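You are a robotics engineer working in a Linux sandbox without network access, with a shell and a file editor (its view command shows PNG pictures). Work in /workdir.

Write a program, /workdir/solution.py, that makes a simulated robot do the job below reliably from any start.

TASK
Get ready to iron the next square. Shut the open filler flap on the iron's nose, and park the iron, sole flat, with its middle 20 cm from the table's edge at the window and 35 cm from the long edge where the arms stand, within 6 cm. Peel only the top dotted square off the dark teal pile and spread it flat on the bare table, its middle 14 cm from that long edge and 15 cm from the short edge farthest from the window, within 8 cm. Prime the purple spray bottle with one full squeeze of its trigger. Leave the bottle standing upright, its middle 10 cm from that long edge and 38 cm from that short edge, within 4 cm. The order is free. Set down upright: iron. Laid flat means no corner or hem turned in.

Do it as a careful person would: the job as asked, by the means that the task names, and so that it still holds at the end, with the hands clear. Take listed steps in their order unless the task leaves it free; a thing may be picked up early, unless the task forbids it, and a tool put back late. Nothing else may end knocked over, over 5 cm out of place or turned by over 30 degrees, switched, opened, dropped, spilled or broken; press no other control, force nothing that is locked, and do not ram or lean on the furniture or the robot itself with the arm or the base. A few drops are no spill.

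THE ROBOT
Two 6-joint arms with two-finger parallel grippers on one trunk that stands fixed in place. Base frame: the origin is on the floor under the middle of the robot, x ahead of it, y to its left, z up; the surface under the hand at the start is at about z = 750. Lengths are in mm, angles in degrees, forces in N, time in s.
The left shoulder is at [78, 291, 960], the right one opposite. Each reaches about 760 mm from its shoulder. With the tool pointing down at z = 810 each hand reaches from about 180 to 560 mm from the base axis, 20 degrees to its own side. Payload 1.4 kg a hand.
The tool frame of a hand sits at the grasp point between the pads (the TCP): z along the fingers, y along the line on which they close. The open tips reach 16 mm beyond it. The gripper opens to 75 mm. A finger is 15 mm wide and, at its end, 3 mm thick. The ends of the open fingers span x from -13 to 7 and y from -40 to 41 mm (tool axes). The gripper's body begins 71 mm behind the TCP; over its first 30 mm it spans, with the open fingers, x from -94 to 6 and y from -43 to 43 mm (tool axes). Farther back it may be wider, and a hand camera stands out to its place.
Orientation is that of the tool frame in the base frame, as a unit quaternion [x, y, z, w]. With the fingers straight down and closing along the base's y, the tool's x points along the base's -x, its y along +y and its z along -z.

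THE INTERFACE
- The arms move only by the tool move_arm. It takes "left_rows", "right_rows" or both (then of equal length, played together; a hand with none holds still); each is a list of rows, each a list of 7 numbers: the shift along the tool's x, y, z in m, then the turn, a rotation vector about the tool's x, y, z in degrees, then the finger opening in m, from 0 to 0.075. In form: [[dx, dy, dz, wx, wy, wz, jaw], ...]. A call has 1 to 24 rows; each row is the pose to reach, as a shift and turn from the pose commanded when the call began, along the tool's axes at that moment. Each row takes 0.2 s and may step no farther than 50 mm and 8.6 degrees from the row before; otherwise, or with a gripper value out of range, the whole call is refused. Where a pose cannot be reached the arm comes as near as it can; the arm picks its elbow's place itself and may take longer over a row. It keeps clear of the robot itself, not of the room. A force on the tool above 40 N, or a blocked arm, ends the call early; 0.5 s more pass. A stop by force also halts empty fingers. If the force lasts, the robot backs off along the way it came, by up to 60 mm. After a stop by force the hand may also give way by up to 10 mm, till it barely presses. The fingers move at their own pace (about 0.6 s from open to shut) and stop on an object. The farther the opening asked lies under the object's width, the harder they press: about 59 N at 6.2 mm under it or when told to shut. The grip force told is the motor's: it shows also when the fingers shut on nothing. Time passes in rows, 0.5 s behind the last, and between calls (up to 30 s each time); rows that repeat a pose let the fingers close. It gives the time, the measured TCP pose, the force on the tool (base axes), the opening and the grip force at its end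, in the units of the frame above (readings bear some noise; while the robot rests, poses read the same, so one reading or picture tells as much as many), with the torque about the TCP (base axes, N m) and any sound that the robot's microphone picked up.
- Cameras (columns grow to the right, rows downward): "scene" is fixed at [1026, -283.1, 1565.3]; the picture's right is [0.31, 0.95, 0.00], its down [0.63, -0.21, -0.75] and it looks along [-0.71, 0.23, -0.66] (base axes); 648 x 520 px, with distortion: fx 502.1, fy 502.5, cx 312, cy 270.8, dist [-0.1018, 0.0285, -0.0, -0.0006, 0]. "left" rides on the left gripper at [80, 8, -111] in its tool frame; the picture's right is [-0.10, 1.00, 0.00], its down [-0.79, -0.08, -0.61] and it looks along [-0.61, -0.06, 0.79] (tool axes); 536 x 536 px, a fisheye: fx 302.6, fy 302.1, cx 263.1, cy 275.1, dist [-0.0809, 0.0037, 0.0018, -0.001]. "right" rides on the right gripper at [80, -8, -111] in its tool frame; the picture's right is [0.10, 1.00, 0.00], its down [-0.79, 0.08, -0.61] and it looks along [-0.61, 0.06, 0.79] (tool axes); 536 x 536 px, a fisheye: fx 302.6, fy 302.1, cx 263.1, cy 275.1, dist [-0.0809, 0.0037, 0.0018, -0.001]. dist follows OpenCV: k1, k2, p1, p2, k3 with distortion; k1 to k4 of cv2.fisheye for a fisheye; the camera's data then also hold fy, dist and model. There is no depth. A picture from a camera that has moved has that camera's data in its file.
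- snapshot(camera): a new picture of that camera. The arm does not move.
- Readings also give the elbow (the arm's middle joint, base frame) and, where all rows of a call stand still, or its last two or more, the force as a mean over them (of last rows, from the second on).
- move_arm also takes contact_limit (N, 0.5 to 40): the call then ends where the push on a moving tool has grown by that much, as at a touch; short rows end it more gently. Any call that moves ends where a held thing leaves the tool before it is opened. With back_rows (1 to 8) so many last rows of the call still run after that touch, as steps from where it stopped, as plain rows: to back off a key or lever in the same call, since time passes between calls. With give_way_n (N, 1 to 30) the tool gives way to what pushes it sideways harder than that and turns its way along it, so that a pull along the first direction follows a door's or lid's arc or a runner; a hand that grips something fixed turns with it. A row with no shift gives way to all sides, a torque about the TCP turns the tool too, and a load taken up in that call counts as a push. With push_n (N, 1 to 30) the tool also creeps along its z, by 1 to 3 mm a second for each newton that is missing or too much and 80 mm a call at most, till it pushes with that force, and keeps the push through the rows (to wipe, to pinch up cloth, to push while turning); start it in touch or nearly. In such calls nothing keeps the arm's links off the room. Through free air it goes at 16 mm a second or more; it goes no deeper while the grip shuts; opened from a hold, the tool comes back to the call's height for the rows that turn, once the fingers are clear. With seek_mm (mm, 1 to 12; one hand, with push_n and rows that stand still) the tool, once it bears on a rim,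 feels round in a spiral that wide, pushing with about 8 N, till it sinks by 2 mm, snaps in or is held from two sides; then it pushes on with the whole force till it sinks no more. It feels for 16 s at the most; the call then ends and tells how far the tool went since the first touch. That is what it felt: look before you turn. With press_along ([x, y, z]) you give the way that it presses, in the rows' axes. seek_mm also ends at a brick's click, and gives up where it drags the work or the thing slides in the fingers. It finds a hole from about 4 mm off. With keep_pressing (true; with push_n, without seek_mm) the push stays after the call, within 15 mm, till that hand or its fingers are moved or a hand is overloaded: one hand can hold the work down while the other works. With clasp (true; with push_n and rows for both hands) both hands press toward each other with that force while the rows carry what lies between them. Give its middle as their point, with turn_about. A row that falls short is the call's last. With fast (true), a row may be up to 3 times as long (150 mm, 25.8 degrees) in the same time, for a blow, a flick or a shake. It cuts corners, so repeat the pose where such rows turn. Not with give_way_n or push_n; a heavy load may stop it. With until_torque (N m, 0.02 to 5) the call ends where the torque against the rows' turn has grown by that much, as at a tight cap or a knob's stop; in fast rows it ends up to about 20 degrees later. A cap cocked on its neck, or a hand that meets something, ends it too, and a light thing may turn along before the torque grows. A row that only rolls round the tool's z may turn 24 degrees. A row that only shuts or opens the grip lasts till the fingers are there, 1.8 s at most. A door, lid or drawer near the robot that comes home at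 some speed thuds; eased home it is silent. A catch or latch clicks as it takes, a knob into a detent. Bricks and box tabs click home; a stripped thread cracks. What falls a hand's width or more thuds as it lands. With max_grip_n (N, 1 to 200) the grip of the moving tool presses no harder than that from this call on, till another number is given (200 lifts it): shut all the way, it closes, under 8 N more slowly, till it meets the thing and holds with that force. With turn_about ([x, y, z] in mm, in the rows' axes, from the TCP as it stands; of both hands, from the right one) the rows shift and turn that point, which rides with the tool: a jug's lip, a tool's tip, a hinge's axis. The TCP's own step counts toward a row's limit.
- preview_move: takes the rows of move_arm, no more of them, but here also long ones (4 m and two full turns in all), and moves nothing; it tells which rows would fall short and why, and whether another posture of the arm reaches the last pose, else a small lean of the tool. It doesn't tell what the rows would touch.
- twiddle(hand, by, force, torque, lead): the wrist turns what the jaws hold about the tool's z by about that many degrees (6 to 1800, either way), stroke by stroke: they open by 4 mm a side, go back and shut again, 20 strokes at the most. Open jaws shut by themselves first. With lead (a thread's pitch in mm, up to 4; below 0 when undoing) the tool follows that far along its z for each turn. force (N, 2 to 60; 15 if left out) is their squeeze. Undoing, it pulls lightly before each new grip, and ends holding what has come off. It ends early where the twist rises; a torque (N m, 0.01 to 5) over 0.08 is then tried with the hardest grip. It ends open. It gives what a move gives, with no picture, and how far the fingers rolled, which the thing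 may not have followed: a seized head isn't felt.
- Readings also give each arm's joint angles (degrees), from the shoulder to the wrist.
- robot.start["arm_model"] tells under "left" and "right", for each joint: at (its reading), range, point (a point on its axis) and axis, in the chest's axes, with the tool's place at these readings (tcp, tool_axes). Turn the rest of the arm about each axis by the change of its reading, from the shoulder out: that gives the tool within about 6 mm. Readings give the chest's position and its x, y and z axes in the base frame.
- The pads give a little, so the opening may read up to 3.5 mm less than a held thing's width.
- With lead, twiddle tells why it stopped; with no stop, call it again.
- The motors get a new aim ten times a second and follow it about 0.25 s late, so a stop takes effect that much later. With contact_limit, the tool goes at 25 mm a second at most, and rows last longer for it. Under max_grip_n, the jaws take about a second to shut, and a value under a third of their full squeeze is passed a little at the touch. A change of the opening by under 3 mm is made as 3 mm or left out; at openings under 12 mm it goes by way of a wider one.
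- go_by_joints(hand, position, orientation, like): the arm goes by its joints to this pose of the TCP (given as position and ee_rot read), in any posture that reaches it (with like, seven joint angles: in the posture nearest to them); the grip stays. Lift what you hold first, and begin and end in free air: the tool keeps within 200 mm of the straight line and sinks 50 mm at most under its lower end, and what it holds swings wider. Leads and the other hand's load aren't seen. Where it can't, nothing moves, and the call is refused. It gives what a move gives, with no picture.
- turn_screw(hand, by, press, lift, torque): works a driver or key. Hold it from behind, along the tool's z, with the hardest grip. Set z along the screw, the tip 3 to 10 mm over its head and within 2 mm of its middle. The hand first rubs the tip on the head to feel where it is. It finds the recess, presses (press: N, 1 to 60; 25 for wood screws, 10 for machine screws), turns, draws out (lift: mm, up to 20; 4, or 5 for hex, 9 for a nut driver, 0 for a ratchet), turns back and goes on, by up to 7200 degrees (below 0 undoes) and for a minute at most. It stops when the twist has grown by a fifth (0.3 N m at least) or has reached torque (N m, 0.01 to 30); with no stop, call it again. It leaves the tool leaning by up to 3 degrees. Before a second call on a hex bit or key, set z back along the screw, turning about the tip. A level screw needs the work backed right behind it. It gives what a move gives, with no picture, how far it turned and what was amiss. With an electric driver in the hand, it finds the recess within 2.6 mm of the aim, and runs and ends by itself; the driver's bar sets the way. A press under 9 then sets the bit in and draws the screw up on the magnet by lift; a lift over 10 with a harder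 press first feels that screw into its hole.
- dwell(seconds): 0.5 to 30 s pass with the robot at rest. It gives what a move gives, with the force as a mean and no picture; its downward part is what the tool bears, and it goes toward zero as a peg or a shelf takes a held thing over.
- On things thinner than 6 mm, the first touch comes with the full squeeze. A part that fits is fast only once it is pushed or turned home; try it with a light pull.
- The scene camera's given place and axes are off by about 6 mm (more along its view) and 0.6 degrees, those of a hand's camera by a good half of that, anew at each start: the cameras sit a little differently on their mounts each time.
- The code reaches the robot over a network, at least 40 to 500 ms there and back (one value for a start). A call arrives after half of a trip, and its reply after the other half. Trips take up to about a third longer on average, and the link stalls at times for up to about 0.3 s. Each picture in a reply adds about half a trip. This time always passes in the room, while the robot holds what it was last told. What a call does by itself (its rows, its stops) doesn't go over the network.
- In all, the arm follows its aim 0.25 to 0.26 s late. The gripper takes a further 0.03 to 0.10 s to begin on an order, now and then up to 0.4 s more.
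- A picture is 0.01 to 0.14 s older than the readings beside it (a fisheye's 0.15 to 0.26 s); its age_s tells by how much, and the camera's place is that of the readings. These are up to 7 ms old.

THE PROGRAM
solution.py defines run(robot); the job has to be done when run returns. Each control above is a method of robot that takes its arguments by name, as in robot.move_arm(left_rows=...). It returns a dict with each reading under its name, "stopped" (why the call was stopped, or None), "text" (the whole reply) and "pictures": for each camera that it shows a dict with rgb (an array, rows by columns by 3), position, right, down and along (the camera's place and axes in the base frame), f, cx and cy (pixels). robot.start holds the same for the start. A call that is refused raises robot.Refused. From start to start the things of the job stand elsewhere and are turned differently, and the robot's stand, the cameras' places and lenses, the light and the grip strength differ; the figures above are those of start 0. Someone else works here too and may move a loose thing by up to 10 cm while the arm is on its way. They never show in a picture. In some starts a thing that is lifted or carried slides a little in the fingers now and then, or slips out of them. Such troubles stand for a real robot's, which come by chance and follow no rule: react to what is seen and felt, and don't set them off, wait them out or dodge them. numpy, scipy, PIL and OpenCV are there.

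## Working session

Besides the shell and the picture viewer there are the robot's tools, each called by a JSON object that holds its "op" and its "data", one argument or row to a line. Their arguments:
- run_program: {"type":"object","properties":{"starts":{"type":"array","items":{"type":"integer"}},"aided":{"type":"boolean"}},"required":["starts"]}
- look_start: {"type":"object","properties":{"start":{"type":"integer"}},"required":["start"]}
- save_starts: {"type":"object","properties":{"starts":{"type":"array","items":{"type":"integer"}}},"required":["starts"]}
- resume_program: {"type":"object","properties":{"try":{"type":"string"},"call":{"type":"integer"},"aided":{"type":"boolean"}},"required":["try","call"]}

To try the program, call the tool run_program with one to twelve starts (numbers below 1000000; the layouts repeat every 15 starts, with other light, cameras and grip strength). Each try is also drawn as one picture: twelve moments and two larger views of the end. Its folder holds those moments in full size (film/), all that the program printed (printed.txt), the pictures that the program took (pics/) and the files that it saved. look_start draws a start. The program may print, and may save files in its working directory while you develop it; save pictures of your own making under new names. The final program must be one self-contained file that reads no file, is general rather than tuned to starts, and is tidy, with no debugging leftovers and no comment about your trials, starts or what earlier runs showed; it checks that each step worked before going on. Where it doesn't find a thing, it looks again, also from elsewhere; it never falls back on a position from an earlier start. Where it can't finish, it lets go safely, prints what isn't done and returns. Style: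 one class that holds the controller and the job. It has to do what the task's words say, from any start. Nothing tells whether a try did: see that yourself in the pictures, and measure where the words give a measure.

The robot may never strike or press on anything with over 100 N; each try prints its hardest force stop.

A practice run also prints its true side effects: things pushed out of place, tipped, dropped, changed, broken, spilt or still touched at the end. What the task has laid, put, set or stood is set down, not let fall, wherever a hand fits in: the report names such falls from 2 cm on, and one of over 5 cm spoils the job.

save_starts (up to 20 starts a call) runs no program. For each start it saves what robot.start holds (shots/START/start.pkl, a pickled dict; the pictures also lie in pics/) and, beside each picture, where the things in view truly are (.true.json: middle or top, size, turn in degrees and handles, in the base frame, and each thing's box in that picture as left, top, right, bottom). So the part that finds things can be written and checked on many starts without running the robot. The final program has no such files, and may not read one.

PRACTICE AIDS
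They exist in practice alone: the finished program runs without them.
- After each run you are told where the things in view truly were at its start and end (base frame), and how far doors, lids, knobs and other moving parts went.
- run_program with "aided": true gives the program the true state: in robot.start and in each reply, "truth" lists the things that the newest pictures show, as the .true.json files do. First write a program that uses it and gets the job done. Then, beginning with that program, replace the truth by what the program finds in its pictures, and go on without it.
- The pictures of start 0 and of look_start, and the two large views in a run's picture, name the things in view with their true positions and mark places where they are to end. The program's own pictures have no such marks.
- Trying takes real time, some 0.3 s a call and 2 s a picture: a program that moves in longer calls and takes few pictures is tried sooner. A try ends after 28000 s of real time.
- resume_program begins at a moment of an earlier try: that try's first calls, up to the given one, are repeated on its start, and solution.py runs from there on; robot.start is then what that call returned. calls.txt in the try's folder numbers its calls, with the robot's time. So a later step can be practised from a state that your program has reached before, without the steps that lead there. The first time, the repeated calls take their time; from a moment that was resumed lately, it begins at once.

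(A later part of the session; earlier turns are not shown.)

```bash
cd /workdir && ls && wc -l src/*.py && cat src/a_head.py && grep -h changed runs/011_*/notes.txt | head -150
```

```text
__pycache__
dev
out
pics
runs
shots
solution.py
src
start0
  448 src/a_head.py
  177 src/b_robot.py
  201 src/c_see.py
  321 src/d_job.py
 1147 total
"""Gets the table ready for ironing: shuts and parks the iron, moves and primes the
spray bottle, and spreads out the top dotted square.

Lengths are in mm and angles in degrees; only the six-number pose errors (a turn, then
a shift) hold radians. A hand's pose is [x, y, z, heading, pitch]: at pitch 0 the fingers
point down, at 90 along the heading. A thing's pose is [x, y, z, heading] of its foot.

The arms' readings are some degrees off. Pictures are therefore lined up with each other
on the table's plane, which gives a colour map of the table and the errors of the joints
and camera mounts. Things are found by fitting their shapes to the lined-up pictures.
"""
from functools import partial
from itertools import product
from types import SimpleNamespace

import cv2
import numpy as np
from scipy.linalg import block_diag
from scipy.optimize import minimize
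from scipy.spatial.transform import Rotation

HANDS = ("left", "right")
JOINTS = [0, 1, 3, 4, 5, 6]             # the readings that belong to real joints
STIFFNESS = np.array([85.0, 85.0, 95.0, 32.0, 10.0, 10.0])   # of those joints, in N m per radian
OPEN = 75.0
FINGER_TIP = np.array([3.0, 0.0, 16.0])    # the shut fingers' end, in the tool's axes
FINGER_APEX = np.array([5.0, 39.5, 15.3])  # the open fingers' point as a hand camera sees it

TABLE_Z = 750.0
TABLE_LENGTH = 1250.0
CLOTH_Z = 753.0

# Goals: from the long edge at the arms, and from the short edge far from the window.
IRON_GOAL = (350.0, TABLE_LENGTH - 200.0)
BOTTLE_GOAL = (100.0, 380.0)
SQUARE_GOAL = (140.0, 150.0)

# Where the hands look at the table from; each waits at its first place.
LOOKOUTS = dict(left=np.array([[330, 420, 1040, 0, 15], [330, 200, 1040, 0, 15]], float),
                right=np.array([[330, -480, 1020, 0, 10], [330, -150, 1030, 10, 15]], float))

# Spread of an arm's errors: its joints, its base and its camera's mount.
ARM_SPREAD = np.r_[np.radians([0.8, 0.8, 0.8, 2.2, 2.2, 2.2]),
                   np.radians([0.15] * 3), [2.0] * 3, np.radians([0.25] * 3), [3.0] * 3]
SCENE_SPREAD = np.r_[np.radians([0.5] * 3), [6.0] * 3]
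VIEW_SPREAD = np.r_[np.radians([0.15] * 3), [1.0] * 3]

CELL = 3.0
GRID = np.stack(np.meshgrid(np.arange(90, 960, CELL), np.arange(-800, 780, CELL), [CLOTH_Z],
                            indexing="ij"), -1)[:, :, 0].astype(np.float32)


# ---------------------------------------------------------------- geometry

def spin(vector):
    """The matrix of a rotation vector in radians."""
    return cv2.Rodrigues(np.asarray(vector, float))[0]


def spin_vector(matrix):
    return Rotation.from_matrix(matrix).as_rotvec()


def about_z(degrees):
    return spin([0, 0, np.radians(degrees)])


def wrap(degrees, period=360):
    return (degrees + period / 2) % period - period / 2


def bearing(vector):
    return np.degrees(np.arctan2(vector[1], vector[0]))


def tool_axes(pose):
    return about_z(pose[3]) @ spin([0, -np.radians(pose[4]), 0]) @ np.diag([-1.0, 1.0, -1.0])


def placed(pose, points):
    """Points given as (ahead, left, up) of a thing, in the base frame."""
    return np.asarray(points, float) @ about_z(pose[3]).T + pose[:3]


def raised(pose, by):
    return np.asarray(pose, float) + [0, 0, by, 0, 0]


def drawn_back(pose, by):
    """A hand's pose, moved back along its fingers."""
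    return pose - np.r_[by * tool_axes(pose)[:, 2], 0, 0]


def tip_at(point, heading, pitch):
    """The hand's pose that puts the end of the shut fingers at a point."""
    pose = np.r_[point, heading, pitch]
    return pose - np.r_[tool_axes(pose) @ FINGER_TIP, 0, 0]


def unit(vector):
    return vector / np.linalg.norm(vector)


def apart(one, other):
    return np.linalg.norm(one[:2] - other[:2])


def turn_terms(axes, lever):
    """How turns about three axes (columns) turn and shift a point at this lever."""
    return np.r_[axes, np.cross(axes.T, lever).T]


# ---------------------------------------------------------------- shapes of the things

def mirrored(*points):
    """A convex part from its (ahead, half width, up) points."""
    return np.array([(f, side * w, h) for f, w, h in points for side in (-1, 1)], float)


def rings(*sections, ahead=0.0, left=0.0):
    """A convex part from its elliptic (half length, half width, up) sections."""
    turn = np.radians(np.arange(0, 360, 22.5))
    return np.concatenate([np.c_[ahead + a * np.cos(turn), left + b * np.sin(turn), np.full(16, h)]
                           for a, b, h in sections])


def iron_sections(*sections):
    """A convex part from (length scale, width scale, up) copies of the sole's outline."""
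    sole = [(-129, 44), (-105, 50), (-70, 54), (-40, 55), (0, 52), (40, 44), (80, 29), (110, 13),
            (129, 2)]
    return mirrored(*[((f + 129) * a - 129, w * b, h) for a, b, h in sections for f, w in sole])


# Each shape is a list of convex parts with the colour that they show.
IRON = [
    (iron_sections((1, 1, 3), (1, 1, 17)), "rim"),
    (iron_sections((0.99, 0.97, 19), (0.97, 0.88, 42), (0.93, 0.68, 55)), "iron"),
    (mirrored((10, 28, 50), (70, 22, 50), (110, 5, 50), (10, 14, 105), (45, 11, 102)), "iron"),
    (mirrored((-129, 42, 40), (-100, 42, 40), (-122, 24, 112), (-108, 24, 114)), "iron"),
    (mirrored((-108, 14, 96), (-108, 14, 110), (-70, 8, 117), (-20, 8, 114), (30, 12, 104),
              (30, 14, 88), (-30, 14, 94)), "iron"),
    (rings((23, 23, 57), (23, 23, 65), ahead=-43), "rim"),
]
IRON_MARKS = [
    (rings((3.5, 3.5, 117), ahead=-77), "mark"),
    (mirrored((-5, 6, 110), (11, 6, 110), (-5, 6, 118), (11, 6, 118)) + [0, 8.5, 0], "mark"),
]
HANDLE = np.array([-30.0, 0.0, 98.0])
FLAP_PIVOT = np.array([46.0, 0.0, 104.0])
FLAP_SHUT_SLOPE = -39.0

BOTTLE = [
    (rings((38, 23, 0), (40, 24, 8), (40, 24, 48)), "label"),
    (rings((40, 24, 48), (40, 24, 72), (38.5, 24, 86), (28, 20, 102), (14.5, 13.5, 130)), "purple"),
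    (rings((14.5, 13.5, 130), (11, 11, 140), (11, 11, 163)), "purple"),
    (rings((14.5, 14.5, 163), (14.5, 14.5, 180)), "orange"),
    (rings((9, 9, 180), (9, 9, 192)), "orange"),
    (mirrored((-37, 12, 192), (-15, 12, 191), (45, 12, 204), (45, 11, 224), (-22, 11, 221),
              (-31, 11, 216)), "head"),
    (mirrored((-40, 11, 181), (-33, 11, 180), (-20, 12, 192), (-37, 12, 200)), "head"),
    (mirrored((45, 7, 208), (57, 7, 208), (45, 7, 221), (57, 7, 221)), "orange"),
    (mirrored((33, 5.5, 199), (38, 5.5, 201), (46, 5.5, 175), (41, 5.5, 175)), "orange"),
    (mirrored((46, 5.5, 175), (41, 5.5, 175), (43, 5.5, 157), (40, 5.5, 157)), "orange"),
]
BOTTLE_MIDDLE = np.array([8.0, 0.0, 0.0])
BOTTLE_HEAD = np.array([0.0, 0.0, 206.0])
TRIGGER_GAP = np.array([16.5, 0.0, 159.0])   # midway between the trigger and the collar's back

SQUARE_HALF = np.array([125.0, 110.0, 0.0])
SQUARE_AREA = 4 * SQUARE_HALF[0] * SQUARE_HALF[1]
PINCH_INSET = np.array([38.0, 56.0, 0.0])    # from a corner: near enough for it to stay flat
CORNERS = np.array([(-1, 1, 0), (-1, -1, 0), (1, 1, 0), (1, -1, 0)])


def flap_point(angle, along):
    """A point of the iron's flap when it stands open by this angle."""
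    slope = np.radians(FLAP_SHUT_SLOPE + angle)
    return FLAP_PIVOT + along * np.array([np.cos(slope), 0, np.sin(slope)])


OPEN_FLAP = [(np.array([flap_point(78, along) + [0, side * half, 0] for side in (-1, 1)
                        for along, half in ((2, 11), (15, 14), (35, 13), (64, 6))]), "iron")]
SHAPES = dict(iron=IRON, bottle=BOTTLE)
SLID_PIXELS = 1e9


# ---------------------------------------------------------------- pictures

def blur(image, sigma):
    return cv2.GaussianBlur(image, (0, 0), sigma)


def masked_blur(image, mask, sigma):
    return blur(image * mask[..., None], sigma) / (blur(mask, sigma)[..., None] + 1e-4)


def grown(mask, size):
    return cv2.dilate(mask.astype(np.uint8), np.ones((size, size), np.uint8)) > 0


def opened(mask, size):
    disc = cv2.getStructuringElement(cv2.MORPH_ELLIPSE, (size, size))
    return cv2.morphologyEx(mask.astype(np.uint8), cv2.MORPH_OPEN, disc) > 0


def patches(mask, least):
    """The connected parts of a mask on the grid that have at least this area, biggest first."""
    _, labels, stats, _ = cv2.connectedComponentsWithStats(mask.astype(np.uint8))
    areas = stats[1:, cv2.CC_STAT_AREA] * CELL ** 2
    return [labels == k + 1 for k in np.argsort(-areas) if areas[k] >= least]


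def blanket_in(colours):
    """The cells of the red blanket and of all that lies on it."""
    parts = patches(opened(colours[..., 0] > 0.4, 7), 6000)
    return filled(np.any(parts, 0)) if parts else np.ones(GRID.shape[:2], bool)


def filled(mask):
    mask = mask.astype(np.uint8)
    return cv2.fillConvexPoly(mask, cv2.convexHull(cv2.findNonZero(mask)), 1) > 0


def edge_heading(cells):
    """The heading, within 45 degrees of zero, along and across which a patch's edges run."""
    along, across = np.gradient(blur(cells.astype(np.float32), 2))
    slope = along + 1j * across
    return np.angle((slope ** 4 / (np.abs(slope) ** 2 + 1e-9)).sum(), deg=True) / 4


def ramp(value, low, high):
    """-1 at low, +1 at high and level beyond them."""
    return np.clip(2 * (value - low) / (high - low) - 1, -1, 1)


def set_error(view, error):
    """Puts a camera where it is if its reading is off by this turn and shift."""
    turn = spin(error[:3])
    view.error = error
    view.axes = turn @ view.read_axes
    view.place = view.pivot + error[3:] + turn @ (view.read_place - view.pivot)


def project(view, points):
    """The pixels (column, row) of points in the base frame."""
    local = (points - view.place) @ view.axes
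    x, y, z, k = local[..., 0], local[..., 1], local[..., 2], view.dist
    if view.fisheye:
        radius = np.hypot(x, y) + 1e-9
        angle = np.arctan2(radius, z)
        a2 = np.minimum(angle, 1.35) ** 2
        scale = angle * (1 + a2 * (k[0] + a2 * (k[1] + a2 * (k[2] + a2 * k[3])))) / radius
        x, y = x * scale, y * scale
    else:
        x, y = x / np.maximum(z, 1.0), y / np.maximum(z, 1.0)
        r2 = np.minimum(x * x + y * y, 2.0)
        scale = 1 + r2 * (k[0] + r2 * (k[1] + r2 * k[4]))
        x, y = (x * scale + 2 * k[2] * x * y + k[3] * (r2 + 2 * x * x),
                y * scale + 2 * k[3] * x * y + k[2] * (r2 + 2 * y * y))
    return (np.stack([x, y], -1) * view.focal + view.centre).astype(np.float32)


def seen_at(view, image, points):
    """What an image of this view shows at a grid of points; zero outside of it."""
    return cv2.remap(image, project(view, points), None, cv2.INTER_LINEAR)


def hull_mask(view, points):
    mask = np.zeros(view.rgb.shape[:2], np.uint8)
    pixels = np.clip(project(view, points), -3000, 3000).astype(np.int32)
    return cv2.fillConvexPoly(mask, cv2.convexHull(pixels), 1) > 0


def shape_mask(view, shape, pose):
    return np.any([hull_mask(view, placed(pose, points)) for points, _ in shape], 0)


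def changed_pixels(one, other, outline):
    """How many pixels well inside an outline have another colour in the other view."""
    changed = np.linalg.norm(one.chroma - other.chroma, axis=-1) > 0.3
    return opened(changed & one.clear & other.clear & ~grown(~outline, 15), 5).sum()


def table_white(view):
    """The colour of the bare table: the bright, nearly grey part of the plane."""
    colours = seen_at(view, view.rgb, GRID[50:200:2, 200:440:2]).reshape(-1, 3) + 1.0
    level = colours.mean(1)
    grey = np.abs(np.log(colours / level[:, None])).max(1) < 0.3
    pick = grey & (level > 0.6 * np.percentile(level, 95))
    return np.median(colours[pick if pick.sum() > 30 else level > np.median(level) - 1], 0)


def read_colours(view, white, covered):
    """Adds the white-balanced colours, and how well each pixel fits each kind of part."""
    image = (view.rgb / white).astype(np.float32)
    level = image.mean(2)
    red, green, blue = np.moveaxis(image / (level[..., None] + 0.05), 2, 0)
    view.level, view.peak = level, image.max(2)
    view.chroma = blur(np.dstack([red - green, 0.58 * (red + green - 2 * blue)]), 0.8)
    a, b = np.moveaxis(view.chroma, 2, 0)
    vivid = np.hypot(a, b)
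    view.clear = ~covered & ((blur(level, 1) > 0.5) | ((vivid > 0.22) & (level > 0.12)))
    grey = np.minimum(ramp(vivid, 0.3, 0.12), ramp(a, -0.17, -0.05))
    purple = np.minimum(ramp(-b, 0.1, 0.36), ramp(a, -0.1, 0.1))
    orange = np.minimum(ramp(b, 0.5, 0.95), ramp(b - a, -0.1, 0.3))
    kinds = dict(white=grey, rim=np.minimum(-grey, 0), mark=-12 * grey, head=np.minimum(grey, 0),
                 purple=purple, label=np.maximum(purple, np.minimum(grey, 0) - 0.1), orange=2 * orange)
    view.fits = {kind: (fit * view.clear).astype(np.float32) for kind, fit in kinds.items()}
    view.teal = (ramp(-a, 0.15, 0.5) * view.clear).astype(np.float32)
    pale_pile = opened((a < -0.15) & (a > -0.45), 9)
    standing = grown(opened(purple > 0.5, 3), 9) | grown(pale_pile, 9)
    view.flat = ~grown(~view.clear | (level < 0.2) | standing, 5)
    view.flat[[0, -1]] = view.flat[:, [0, -1]] = False


def from_above(view):
    """A view's colours on the table's grid, and how much each cell can be trusted."""
    pixels = project(view, GRID)
    ray = GRID - view.place
    coarse = (ray * ray).sum(-1) / (view.focal[0] * -ray[..., 2])
    flat = cv2.remap(view.flat.astype(np.uint8), pixels, None, cv2.INTER_NEAREST)
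    weight = flat * (coarse < 9) / (1 + (coarse / 4) ** 2)
    return cv2.remap(view.chroma, pixels, None, cv2.INTER_LINEAR), weight.astype(np.float32)


def merged(layers):
    weight = sum(w for _, w in layers)
    return sum(c * w[..., None] for c, w in layers) / (weight[..., None] + 1e-6), weight


def search_turn(view, reference):
    """Tries all likely turns of a hand camera and keeps the one that fits the map best."""
    known = (reference[1] > 0).astype(np.float32)
    wanted = masked_blur(reference[0], known, 2.5)
    colours, weight = from_above(view)
    seen = (weight > 0).astype(np.float32)
    edges = np.abs(np.gradient(masked_blur(colours, seen, 6), axis=(0, 1))).sum((0, 3))
    worth = np.cumsum(weight * (edges + 0.002) * ~grown(known == 0, 9), dtype=float)
    cells = np.searchsorted(worth, np.linspace(0, worth[-1], 1200))
    colours = masked_blur(colours, seen, 2.5).reshape(-1, 2)[cells]
    rays = (GRID.reshape(-1, 3)[cells] - view.place) @ view.axes @ view.read_axes.T
    steps = np.arange(-7.5, 7.6, 1.5)
    turns = np.stack(np.meshgrid(steps, steps, steps), -1).reshape(-1, 3)
    matrices = Rotation.from_rotvec(turns, degrees=True).as_matrix()
    places = (view.pivot + matrices @ (view.read_place - view.pivot))[:, None]
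    rays = np.einsum("kij,nj->kni", matrices, rays)
    hits = places + rays * (CLOTH_Z - places[..., 2:]) / np.minimum(rays[..., 2:], -1)
    where = np.ascontiguousarray(((hits - GRID[0, 0]) / CELL)[..., 1::-1], np.float32)
    miss = np.linalg.norm(cv2.remap(wanted, where, None, cv2.INTER_LINEAR) - colours, axis=-1)
    miss = np.where(cv2.remap(known, where, None, cv2.INTER_NEAREST) > 0, np.minimum(miss, 0.5), 0.25)
    best = np.argmin(miss.mean(1) + 0.0003 * (turns ** 2).sum(1))
    set_error(view, np.r_[np.radians(turns[best]), 0, 0, 0])


def line_up(views, expected, spread, reference=None, scales=(3, 3, 2, 2, 1.2, 1.2, 1.2)):
    """Adjusts the views' errors till their colour edges on the table agree, with each other
    and with a reference map. Returns the covariance that is left of the errors' spread."""
    firmness = np.linalg.inv(spread)
    for scale in scales:
        layers = [from_above(view) for view in views] + ([reference] if reference else [])
        mean, total = merged(layers)
        gx, gy = np.gradient(masked_blur(mean, (total > 0).astype(np.float32), scale), CELL, axis=(0, 1))
        steep, floor = (gx * gx + gy * gy).sum(-1), (0.1 / (scale * CELL)) ** 2
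        pick = (steep > 0.3 * floor) & (sum(w > 0 for _, w in layers) > 1)
        pick[1::2] = pick[:, 1::2] = False
        points, norm = GRID[pick], 1 / np.sqrt(steep[pick] + floor)[:, None]
        gx, gy = gx[pick] * norm, gy[pick] * norm
        misses, weights, slopes = [], [], []
        for colours, weight in layers:
            seen = (weight > 0).astype(np.float32)
            miss = masked_blur(colours - mean, seen, scale) - masked_blur(colours - mean, seen, 5 * scale)
            misses.append(miss[pick] * norm)
            outlier = 1 + (misses[-1] ** 2).sum(1) / (0.5 * scale * CELL) ** 2
            weights.append((weight * (blur(seen, scale) > 0.9))[pick] / (12 * scale * outlier ** 2))
        for view in views:
            ray = points - view.place
            shift = np.stack([gx, gy, -(gx * ray[:, :1] + gy * ray[:, 1:2]) / ray[:, 2:]], -1)
            slopes.append(-0.8 * np.concatenate([np.cross((points - view.pivot)[:, None], shift), shift], -1))
        total = sum(weights) + 1e-9
        common = sum(m * w[:, None] for m, w in zip(misses, weights)) / total[:, None]
        weighted = [s * w[:, None, None] for s, w in zip(slopes, weights)]
        shared = (np.concatenate(weighted, -1) / np.sqrt(total)[:, None, None]).reshape(-1, len(expected))
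        errors = np.concatenate([view.error for view in views])
        matrix, pull = firmness - shared.T @ shared, firmness @ (errors - expected)
        for k, rows in enumerate(weighted):
            own, rows = slice(6 * k, 6 * k + 6), rows.reshape(-1, 6)
            matrix[own, own] += rows.T @ slopes[k].reshape(-1, 6)
            pull[own] += rows.T @ (misses[k] - common).ravel()
        left = np.linalg.inv(matrix)
        for view, error in zip(views, (errors - left @ pull).reshape(-1, 6)):
            set_error(view, error)
    return left


def finger_apex(image, guess):
    """The pixel of a dark finger's point near a guess, or None."""
    column, row = np.round(guess).astype(int) - 25
    patch = cv2.resize(image[row:row + 60, column:column + 50], None, fx=4, fy=4)
    dark, light = np.percentile(patch[-40:], 20), np.median(patch[:60])
    _, labels = cv2.connectedComponents((patch < (dark + light) / 2).astype(np.uint8))
    if dark > 0.75 * light or not labels[-1].any():
        return None
    rows, columns = np.nonzero(labels == np.bincount(labels[-1][labels[-1] > 0]).argmax())
    apex = np.array([columns[rows < rows.min() + 6].mean(), rows.min() - 0.5])
    return (apex - 1.5) / 4 + [column, row] if rows.min() > 0 else None


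def shape_fit(views, shape, pose):
    """How well a shape at this pose covers pixels of its parts' colours: the sum of the fits,
    and the number of clear pixels that it covers."""
    world = placed(pose, np.concatenate([points for points, _ in shape]))
    ends = np.cumsum([len(points) for points, _ in shape])[:-1]
    kinds = sorted({kind for _, kind in shape})
    score = area = 0.0
    for view in views:
        pixels = np.clip(project(view, world), -2000, 2000)
        low = np.maximum(pixels.min(0).astype(int), 0)
        high = np.minimum(pixels.max(0).astype(int) + 2, view.rgb.shape[1::-1])
        if (high <= low).any():
            continue
        window = np.s_[low[1]:high[1], low[0]:high[0]]
        parts = np.split(np.round(16 * (pixels - low)).astype(np.int32), ends)
        labels = np.zeros((high - low)[::-1], np.uint8)
        distance = np.minimum.reduceat(np.linalg.norm(world - view.place, axis=1), np.r_[0, ends])
        distance -= [100 * (kind == "mark") for _, kind in shape]
        for k in np.argsort(-distance):
            cv2.fillConvexPoly(labels, cv2.convexHull(parts[k]), kinds.index(shape[k][1]) + 1, shift=4)
        score += sum(view.fits[kind][window][labels == k + 1].sum() for k, kind in enumerate(kinds))
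        area += view.clear[window][labels > 0].sum()
    return float(score), area


def fit_pose(views, shape, guesses, step, rounds=120, free=(0, 1, 3)):
    """The pose of a shape that fits best near any of the guesses, of which the free numbers
    may change."""
    ways = np.eye(4)[list(free)]
    simplex = step * (np.eye(len(ways) + 1, len(ways), -1) - 1 / (len(ways) + 1))

    def fit(guess):
        best = minimize(lambda change: -shape_fit(views, shape, guess + change @ ways)[0], simplex[0],
                        method="Nelder-Mead",
                        options=dict(initial_simplex=simplex, xatol=0.15, fatol=np.inf, maxfev=rounds))
        return best.fun, guess + best.x @ ways

    _, pose = min((fit(guess) for guess in guesses if guess is not None), key=lambda found: found[0])
    return np.r_[pose[:3], wrap(pose[3])]


changed 0
changed 0
changed 0
changed 1088
changed 1081
changed 1097
changed 0
changed 0
changed 42
changed 172
changed 164
changed 156
changed 156
changed 154
changed 157
changed 158
changed 158
changed 162
changed 162
changed 0
changed 0
changed 0
changed 0
changed 0
changed 0
changed 27
changed 27
changed 27
changed 22
changed 34
changed 86
changed 61
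changed 75
changed 75
changed 87
changed 87
changed 78
changed 0
changed 0
changed 0
changed 0
changed 0
changed 0
changed 0
changed 0
changed 766
changed 746
changed 739
changed 744
changed 892
changed 897
changed 899
changed 896
changed 887
changed 898
changed 883
changed 0
changed 0
changed 0
changed 0
changed 0
changed 0
changed 0
changed 0
changed 0
changed 0
changed 0
changed 0
changed 980
changed 1422
changed 1472
changed 1438
changed 1485
changed 1476
changed 1482
changed 0
changed 0
changed 0
changed 0
changed 0
changed 0
changed 0
changed 0
changed 0
changed 0
changed 0
changed 0
changed 111
changed 111
changed 111
changed 112
changed 112
changed 112
changed 0
changed 0
changed 0
changed 0
changed 0
changed 0
changed 0
changed 0
changed 0
changed 63
changed 74
changed 75
changed 74
changed 75
changed 75
changed 75
```

```bash
cd /workdir && cat src/b_robot.py
```

```text
class IroningJob:
    """The controller of both arms, and the job that they do."""

    def __init__(self, robot):
        self.robot = robot
        self.reading = robot.start
        self.arms = {hand: self.read_arm(hand) for hand in HANDS}
        self.white = {}
        self.scene_error = np.zeros(6)
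        self.clicks = 0
        self.flap_shut = self.primed = False
        self.map = self.table = self.blanket = None
        self.iron = self.bottle = self.square = self.cloths = None
        for hand in HANDS:
            self.take_stock(hand, turned=True)

    # ------------------------------------------------------------ the arms

    def read_arm(self, hand):
        start = self.robot.start
        model = start["arm_model"][hand]
        chest, origin = np.array(start["chest axes"]), np.array(start["chest position"])
        axes = np.array(model["axis"])[JOINTS] @ chest
        return SimpleNamespace(
            zero=np.array(model["at"])[JOINTS], limits=np.array(model["range"])[JOINTS],
            points=np.array(model["point"])[JOINTS] @ chest + origin,
            axes=axes / np.linalg.norm(axes, axis=1, keepdims=True),
            tcp=np.array(model["tcp"]) @ chest + origin,
            tool=Rotation.from_matrix((np.array(model["tool_axes"]) @ chest).T).as_matrix(),
            errors=np.zeros(18), spread=np.diag(ARM_SPREAD ** 2), jaw=OPEN)

    def joints(self, hand):
        return np.array(self.reading[hand + "_joint angles"])[JOINTS]

    def read_pose(self, hand):
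        return (np.array(self.reading[hand + "_position"], float),
                Rotation.from_quat(self.reading[hand + "_ee_rot"]).as_matrix())

    def width(self, hand):
        return self.reading[hand + "_grip_width"]

    def chain(self, hand, angles):
        """The TCP, the tool's axes, and each joint's axis and point at these angles."""
        arm = self.arms[hand]
        turn, shift, axes, points = np.eye(3), np.zeros(3), [], []
        for axis, point, change in zip(arm.axes, arm.points, np.radians(angles - arm.zero)):
            axes.append(turn @ axis)
            points.append(turn @ point + shift)
            step = spin(axis * change)
            shift, turn = shift + turn @ (point - step @ point), turn @ step
        return turn @ arm.tcp + shift, turn @ arm.tool, np.array(axes), np.array(points)

    def solve(self, hand, pose, angles, margin=0.0):
        """The joint angles that truly bring the tool to a pose, and by how much they miss it."""
        arm, wanted = self.arms[hand], tool_axes(pose)
        for _ in range(40):
            tcp, tool, axes, points = self.chain(hand, angles + np.degrees(arm.errors[:6]))
            miss = np.r_[pose[:3] - tcp, 200 * spin_vector(wanted @ tool.T)]
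            if np.abs(miss).max() < 0.2:
                break
            slope = np.r_[np.cross(axes, tcp - points).T, 200 * axes.T]
            step = np.degrees(np.linalg.solve(slope.T @ slope + 25 * np.eye(6), slope.T @ miss))
            angles = np.clip(angles + step * min(1, 20 / np.abs(step).max()),
                             arm.limits[:, 0] + margin, arm.limits[:, 1] - margin)
        return angles, np.linalg.norm(miss)

    def reaches(self, hand, *poses, margin=3.0):
        """Whether the arm can go through these poses, clear of its joints' ends."""
        angles = self.arms[hand].zero * [0, 1, 1, 1, 1, 0]
        for pose in poses:
            angles, miss = self.solve(hand, np.asarray(pose, float), angles, margin)
            if miss > 1:
                return False
        return True

    def error_terms(self, hand, angles, camera=None):
        """How the arm's errors turn and shift the tool, or the camera at that place."""
        tcp, tool, axes, points = self.chain(hand, angles)
        terms = np.zeros((6, 18))
        terms[:, :6] = np.r_[axes.T, np.cross(axes, tcp - points).T]
        terms[:, 6:9], terms[3:, 9:12] = turn_terms(np.eye(3), tcp - points[0]), np.eye(3)
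        if camera is not None:
            terms[:, 12:15], terms[3:, 15:] = turn_terms(tool, tcp - camera), tool
        return terms

    def give(self, hand, force):
        """How far beyond a touch the soft arm has to be sent for its fingertips to press so."""
        tcp, tool, axes, points = self.chain(hand, self.joints(hand))
        levers = np.cross(axes, tcp + tool @ FINGER_TIP - points)
        return np.r_[levers.T @ (levers @ force / STIFFNESS) / 1000, 0, 0]

    def true_pose(self, hand):
        """Where the hand is, from its reading and the arm's errors."""
        place, axes = self.read_pose(hand)
        error = self.error_terms(hand, self.joints(hand)) @ self.arms[hand].errors
        axes = spin(error[:3]) @ axes
        return np.r_[place + error[3:], wrap(bearing(axes[:, 1]) - 90),
                     np.degrees(np.arctan2(-axes[2, 0], -axes[2, 2]))]

    def as_read(self, hand, pose, angles):
        """What the arm will read when it truly is at this pose."""
        error = self.error_terms(hand, angles) @ self.arms[hand].errors
        return pose[:3] - error[3:], spin(error[:3]).T @ tool_axes(pose)

    def take_stock(self, hand, turned=False):
        """Lets the next move begin where the hand is, rather than where it was sent."""
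        arm = self.arms[hand]
        arm.pose, arm.aim = self.true_pose(hand), self.read_pose(hand)
        middle = bearing(arm.pose[:3] - arm.points[0])
        arm.pose[3] = middle + wrap(arm.pose[3] - middle)
        if turned:
            arm.sent = arm.aim[1]

    def send(self, hand, aims, jaws, **options):
        """Plays rows through these aims; returns whether all of them ran."""
        arm = self.arms[hand]
        for first in range(0, len(aims), 24):
            (place, axes), batch = arm.aim, aims[first:first + 24]
            turns = [arm.sent.T @ spin_vector(to @ axes.T) for _, to in batch]
            rows = [np.r_[arm.sent.T @ (to - place) / 1000, np.degrees(turn), jaw / 1000].tolist()
                    for (to, _), turn, jaw in zip(batch, turns, jaws[first:])]
            self.reading = self.robot.move_arm(**{hand + "_rows": rows}, **options)
            self.clicks += "click" in self.reading["text"]
            short = "out of reach" in self.reading["text"]
            if short or self.reading["stopped"]:
                self.take_stock(hand, turned=short or np.linalg.norm(turns[-1]) > 0.03)
                return False
            arm.aim, arm.sent = batch[-1], arm.sent @ spin(turns[-1])
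        return True

    def move(self, hand, *poses, jaw=None, speed=200.0, rest=1, **options):
        """Moves along straight lines through the poses; returns whether the hand got there."""
        arm, angles = self.arms[hand], self.joints(hand)
        aims, at = [arm.aim], arm.pose
        for pose in np.array(poses or [at], float):
            count = max(np.linalg.norm((pose - at)[:3]) / (0.2 * speed),
                        np.linalg.norm((pose - at)[3:]) / min(7.5, 0.07 * speed), 1)
            for part in np.linspace(at, pose, int(np.ceil(count)) + 1)[1:]:
                angles, _ = self.solve(hand, part, angles)
                (place, axes), (to, to_axes) = aims[-1], self.as_read(hand, part, angles)
                turn = spin_vector(to_axes @ axes.T)
                pieces = 1 + int(max(np.linalg.norm(to - place) / 49, np.linalg.norm(turn) / 0.147))
                aims += [(place + (to - place) * k / pieces, spin(turn * k / pieces) @ axes)
                         for k in range(1, pieces + 1)]
            at = pose
        arm.pose, arm.jaw = at, arm.jaw if jaw is None else jaw
        aims = aims[1:] + aims[-1:] * rest
        return self.send(hand, aims, [arm.jaw] * len(aims), **options)

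    def go(self, hand, *poses, within=8.0, **options):
        """A move through free air that makes up for the soft joints at its end, and keeps that
        up for the next move; anything that stops it is an error."""
        goal = np.array(poses[-1], float)
        for _ in range(4):
            if not self.move(hand, *poses, **options):
                raise RuntimeError(f"the {hand} hand was held up: {self.reading['stopped'] or 'out of reach'}")
            miss = self.true_pose(hand) - goal
            miss[3] = wrap(miss[3])
            if np.linalg.norm(miss[:3]) < within and np.abs(miss[3:]).max() < max(within / 2, 1.5):
                break
            poses = [self.arms[hand].pose - miss]
        self.take_stock(hand)

    def back_off(self, hand, pose):
        """Leaves a touch, where the arm has been sent deeper than it stands."""
        self.take_stock(hand)
        self.move(hand, pose, speed=100)
        self.take_stock(hand)
        self.go(hand, pose)

    def grip(self, hand, jaw, **options):
        """Opens or shuts the fingers where the hand stands; returns their width."""
        arm = self.arms[hand]
        arm.jaw = jaw
        self.send(hand, [arm.aim] * 2, [jaw] * 2, **options)
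        return self.width(hand)
```

```bash
cd /workdir && cat src/d_job.py
```

```text
    # ------------------------------------------------------------ getting about

    def travel(self, hand, pose, clear=1015.0):
        """Goes to a pose, crossing the table no lower than a clear height."""
        ends = (self.arms[hand].pose, pose)
        way = [self.within_reach(hand, np.r_[end[:2], clear, end[3], max(end[4], 25)])
               for end in ends if end[2] < clear - 10]
        self.go(hand, *way, pose, rest=2)

    def within_reach(self, hand, pose):
        """The pose, drawn toward the shoulder as far as the arm needs."""
        inward = self.arms[hand].points[0] - pose[:3]
        nearer = (pose + by * np.r_[unit(inward[:2]), 0, 0, 0] for by in range(0, 200, 15))
        return next((near for near in nearer if self.reaches(hand, near)), pose)

    def wait_aside(self, hand):
        if np.linalg.norm(self.arms[hand].pose - LOOKOUTS[hand][0]) > 30:
            self.travel(hand, LOOKOUTS[hand][0])

    def first_in_reach(self, hand, ways):
        """The first of these lists of poses that the arm can go through."""
        for way in ways:
            if self.reaches(hand, *way):
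                return way
        raise RuntimeError(f"out of the {hand} hand's reach")

    def survey(self):
        first = [self.picture(hand) for hand in HANDS]
        views = []
        for hand in HANDS:
            self.go(hand, raised(self.arms[hand].pose, 30) + [0, 0, 0, 0, 12])
            for pose in LOOKOUTS[hand][::-1]:
                self.go(hand, pose, rest=2)
                views.append(self.picture(hand))
        self.make_map(self.picture("scene"), views + first)
        for hand in HANDS:
            self.take_stock(hand)

    def locate(self, thing, hand):
        """Looks for a thing from where the hand is, then from elsewhere; returns whether it was
        where it was last seen."""
        find, before = getattr(self, "find_" + thing), getattr(self, thing)
        pose = find([self.look(hand), self.look("scene")])
        for lookout in LOOKOUTS[hand]:
            if pose is None:
                self.travel(hand, lookout)
                pose, before = find([self.look(hand), self.look("scene")]), None
        if pose is None:
            raise RuntimeError(f"the {thing} is not to be seen")
        setattr(self, thing, pose)
        return before is not None and apart(pose, before) < 15 and abs(wrap(pose[3] - before[3])) < 10

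    def close_in(self, thing, hand, plan, clear):
        """Hovers at the first pose of a plan till a look from there finds the thing unmoved;
        returns the plan for where it stands."""
        if getattr(self, thing) is None:
            self.locate(thing, hand)
        for _ in range(4):
            self.travel(hand, plan()[0], clear)
            if self.locate(thing, hand):
                return plan()
        raise RuntimeError(f"the {thing} does not stay put")

    def carry(self, thing, hand, widths, hover, grasp, *way):
        """Grasps a thing, carries it low along a way, sets it down at its end and lets go. If it
        slides in the fingers or the hand is held up, it is set down on the way."""
        def holding():
            return widths[0] < self.width(hand) < widths[1]

        *way, down, off = way
        self.go(hand, hover, within=3)
        self.go(hand, grasp, speed=60, within=2)
        self.grip(hand, 0)
        taken = self.picture(hand)
        outline = shape_mask(taken, SHAPES[thing], getattr(self, thing))
        stops = [way[0]] * 2 + [stop for one, other in zip(way, way[1:]) for stop in
                                np.linspace(one, other, 2 + int(apart(one, other) / 50))[1:]] + [way[-1]]
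        sag = np.zeros(5)
        for stop in stops:
            last = self.true_pose(hand)
            if not (holding() and self.move(hand, stop + sag, speed=70)):
                last = self.true_pose(hand)
            elif changed_pixels(taken, self.picture(hand), outline) < SLID_PIXELS:
                sag = self.arms[hand].pose - self.true_pose(hand)
                continue
            down = np.r_[last[:2], down[2], last[3:]]
            break
        if holding():
            self.move(hand, raised(down, -8), speed=40)
        self.grip(hand, OPEN)
        free = self.true_pose(hand)
        self.go(hand, np.r_[free[:2], off[2], free[3:]], speed=80)

    # ------------------------------------------------------------ the iron

    def flap_plan(self):
        spot = flap_point(0, 45)
        return self.first_in_reach("right", (
            [tip_at(placed(self.iron, spot + [0, 0, height]), self.iron[3], pitch) for height in (104, 24, 8)]
            for pitch in range(0, 41, 5)))

    def shut_flap(self):
        """Folds the flap down with the fingertips and presses it till its catch clicks: as steeply
        as they can without sliding off, since the iron slides back easily."""
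        if not self.flap_shut:
            hover, level, touch = self.close_in("iron", "right", self.flap_plan, 940)
            clicks = self.clicks
            self.go("right", hover, jaw=9, within=4)
            self.go("right", level, speed=60, within=2.5)
            give = self.give("right", about_z(self.iron[3]) @ [-0.4, 0, -1])
            self.move("right", touch, speed=40)
            for force in range(5, 24, 3):
                pressed = self.move("right", touch + force * give, speed=30, rest=2)
                if not pressed or self.clicks > clicks or self.true_pose("right")[2] < touch[2] - 22:
                    break
            self.flap_shut = self.clicks > clicks
            self.move("right", touch, speed=80)
            self.go("right", hover, speed=100)
            self.grip("right", OPEN)
        return self.flap_shut

    def iron_plan(self):
        parked = np.r_[self.goal(IRON_GOAL)[:2], self.iron[2], self.table[3]]
        corner = np.r_[min(self.iron[0], parked[0] - 60), parked[1:]]
        stops = [(self.iron, 75), (self.iron, 0), (self.iron, 20), (corner, 20), (parked, 20), (parked, 0),
                 (parked, 75)]
        return self.first_in_reach("right", (
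            [np.r_[placed(iron, HANDLE + [0, 0, lift]), iron[3], pitch] for iron, lift in stops]
            for pitch in range(10, 41, 5)))

    def iron_parked(self):
        return self.iron is not None and apart(self.iron, self.goal(IRON_GOAL)) < 32

    def park_iron(self):
        if not self.iron_parked():
            self.carry("iron", "right", (24, 44), *self.close_in("iron", "right", self.iron_plan, 940))
            self.locate("iron", "right")
        return self.iron_parked()

    # ------------------------------------------------------------ the bottle

    def bottle_plan(self):
        def ways():
            for pitch in (10, 20, 30, 40):
                for heading in sorted((wrap(self.bottle[3] + 35 + turn) - 35 for turn in (0, 180)), key=abs):
                    nozzle = self.table[3] - 8 + wrap(self.bottle[3] - heading)
                    middle = np.r_[self.goal(BOTTLE_GOAL)[:2], self.bottle[2], nozzle]
                    stood = np.r_[placed(middle, -BOTTLE_MIDDLE), nozzle]
                    grasp = np.r_[placed(self.bottle, BOTTLE_HEAD), heading, pitch]
                    down = np.r_[placed(stood, BOTTLE_HEAD), self.table[3] - 8, pitch]
                    yield [raised(grasp, 60), grasp, raised(grasp, 14), raised(down, 14), down, raised(down, 60)]
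        return self.first_in_reach("left", ways())

    def bottle_placed(self):
        """Whether the bottle stands at its place, side on to the right hand."""
        return (self.bottle is not None and abs(wrap(self.bottle[3] - self.table[3] + 8, 180)) < 20
                and apart(placed(self.bottle, BOTTLE_MIDDLE), self.goal(BOTTLE_GOAL)) < 21)

    def place_bottle(self):
        if not self.bottle_placed():
            self.carry("bottle", "left", (18, 30), *self.close_in("bottle", "left", self.bottle_plan, 1015))
            self.locate("bottle", "left")
        return self.bottle_placed()

    def squeeze_plan(self):
        if self.iron is None or apart(self.iron, self.bottle) < 450 or not self.bottle_placed():
            raise RuntimeError("there is no clear way to the trigger")
        heading = wrap(self.bottle[3] + 20, 180) + 70
        squeezes = [drawn_back(np.r_[placed(self.bottle, TRIGGER_GAP), heading, pitch], 2) for pitch in (85, 78)]
        return self.first_in_reach("right", (
            [np.r_[drawn_back(pose, 100)[:2], 950, heading, 45], drawn_back(pose, 45), pose] for pose in squeezes))

    def prime_bottle(self):
        """Squeezes the trigger against the collar, from the side, while the bottle stands."""
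        if not self.primed:
            view, before, squeeze = self.close_in("bottle", "right", self.squeeze_plan, 960)
            clicks = self.clicks
            self.go("right", drawn_back(before, 30), before, within=2)
            self.go("right", squeeze, speed=40, within=2)
            width = self.grip("right", 0)
            self.primed = self.clicks > clicks and width > 20
            self.grip("right", OPEN)
            self.go("right", drawn_back(before, 30), speed=60)
            self.go("right", view)
        return self.primed

    # ------------------------------------------------------------ the square

    def corner_gaps(self):
        """How far the cloth stays from each corner that it would have if it lay flat."""
        cells = GRID[self.cloths[0]][:, :2]
        corners = placed(self.square, CORNERS * (SQUARE_HALF - 10))[:, :2]
        return np.linalg.norm(cells - corners[:, None], axis=-1).min(1)

    def square_placed(self):
        return len(self.cloths) > 1 and apart(self.square, self.goal(SQUARE_GOAL)) < 50

    def square_spread(self):
        area, pile = self.cloths[0].sum(), max(cells.sum() for cells in self.cloths)
        return self.square_placed() and area > 0.75 * pile and self.corner_gaps().max() < 22

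    def square_plan(self, aside=0.0):
        """Pinches near the corner that leads the way to the goal, or that is drawn in, and trails
        the square low, so that the table pulls it flat. The cloth runs a little ahead of the hand."""
        if self.square_placed():
            gaps = self.corner_gaps()
            corner, gap = CORNERS[np.argmax(gaps)], gaps.max()
            shift = gap * unit(about_z(self.square[3]) @ corner)
            spot = placed(self.square, corner * (SQUARE_HALF - PINCH_INSET)) - shift
        else:
            shift = self.goal(np.add(SQUARE_GOAL, (7, -24))) - self.square[:3]
            corner = np.where(shift @ about_z(self.square[3]) > 0, 1, -1)
            shift *= max(0.5, 1 - 25 / np.linalg.norm(shift))
            spot = placed(self.square, corner * (SQUARE_HALF - PINCH_INSET - [aside, 0, 0]))
        step = shift * min(25 / np.linalg.norm(shift), 0.2)
        stops = [(spot + [0, 70, 0], 110), (spot, 50), (spot, 14), (spot + step, 30),
                 (spot + shift - 3 * step, 24), (spot + shift - step, 8), (spot + shift, 4)]
        way = self.first_in_reach("left", (
            [tip_at(point + [0, 0, height], self.table[3] - 20, pitch) for point, height in stops]
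            for pitch in sorted(range(-20, 31, 5), key=abs)))
        return way + [corner[1]]

    def pinch(self, touch, jaw):
        """Gathers the cloth, on the pile under a light touch; returns whether one layer is held."""
        on_pile = len(self.cloths) == 1 and self.cloths[0].sum() * CELL ** 2 < 1.35 * SQUARE_AREA
        push = 3 if on_pile else 9
        self.go("left", touch, jaw=jaw, speed=80, within=3)
        self.move("left", rest=8, push_n=push)
        self.move("left", jaw=0, rest=6, push_n=push)
        held = self.reading["left_grasp_force"] > 3.5 and 0.4 < self.width("left") < (2.3 if on_pile else 8)
        if not held:
            self.grip("left", jaw)
        self.back_off("left", raised(touch, 22))
        return held

    def smooth_out(self, side):
        """Opens the pinch on the table: one finger holds the cloth, the other strokes its pleat
        out toward the hem at that side."""
        self.move("left", rest=4, push_n=2)
        self.take_stock("left")
        arm, jaws = self.arms["left"], [10, 20, 30, 40, 50, 50]
        outward = np.r_[side * tool_axes(arm.pose)[:, 1], 0, 0]
        arm.jaw = jaws[-1]
        self.send("left", [self.as_read("left", arm.pose + outward * jaw / 2, self.joints("left"))
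                           for jaw in jaws], jaws, push_n=2)
        self.back_off("left", raised(self.true_pose("left"), 45))

    def spread_square(self):
        self.wait_aside("left")
        self.locate("square", "left")
        for aside, jaw in ((0, 30), (-12, 34), (10, 26), (-6, 40), (5, 32), (0, 22)):
            if self.square_spread():
                break
            plan = partial(self.square_plan, aside)
            _, hover, touch, *way, low, last, side = self.close_in("square", "left", plan, 870)
            self.go("left", hover, jaw=jaw)
            if self.pinch(touch, jaw):
                for pose in way:
                    self.go("left", pose, speed=100, within=5)
                self.go("left", low, speed=60, within=4)
                self.move("left", last, speed=40)
                self.smooth_out(side)
                self.wait_aside("left")
                self.locate("square", "left")
        return self.square_spread()

    # ------------------------------------------------------------ the job

    def let_go(self, hand):
        """Opens the fingers and draws them back from whatever they are at."""
        self.take_stock(hand)
        self.grip(hand, OPEN)
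        if self.arms[hand].pose[2] < 1000:
            self.move(hand, drawn_back(self.arms[hand].pose, 70), speed=80)
            self.take_stock(hand)

    def attempt(self, hand, step, tries=3):
        """Repeats a step, with the other hand out of the way, till it is seen to have worked."""
        for _ in range(tries):
            try:
                for other in set(HANDS) - {hand}:
                    self.wait_aside(other)
                if step():
                    return True
            except (RuntimeError, self.robot.Refused) as trouble:
                print(f"{step.__name__}: {trouble}")
                for either in HANDS:
                    self.let_go(either)
        return False

    def look_round(self):
        """Takes the hands away and looks where the iron and the bottle stand now."""
        self.wait_aside("left")
        self.locate("iron", "right")
        self.locate("bottle", "left")
        return True

    def run(self):
        try:
            self.survey()
        except (RuntimeError, self.robot.Refused) as trouble:
            print(f"Nothing is done, as the table could not be looked over: {trouble}")
            return
        for _ in range(3):
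            self.attempt("left", self.place_bottle)
            self.attempt("right", self.shut_flap)
            self.attempt("right", self.park_iron)
            self.attempt("right", self.prime_bottle)
            spread = self.attempt("left", self.spread_square, tries=1)
            self.attempt("left", self.look_round)
            done = {"shut the flap": self.flap_shut, "park the iron": self.iron_parked(),
                    "prime the bottle": self.primed, "place the bottle": self.bottle_placed(),
                    "spread the square": spread}
            if all(done.values()):
                return
        print("Not done:", ", ".join(step for step in done if not done[step]))


def run(robot):
    IroningJob(robot).run()
```

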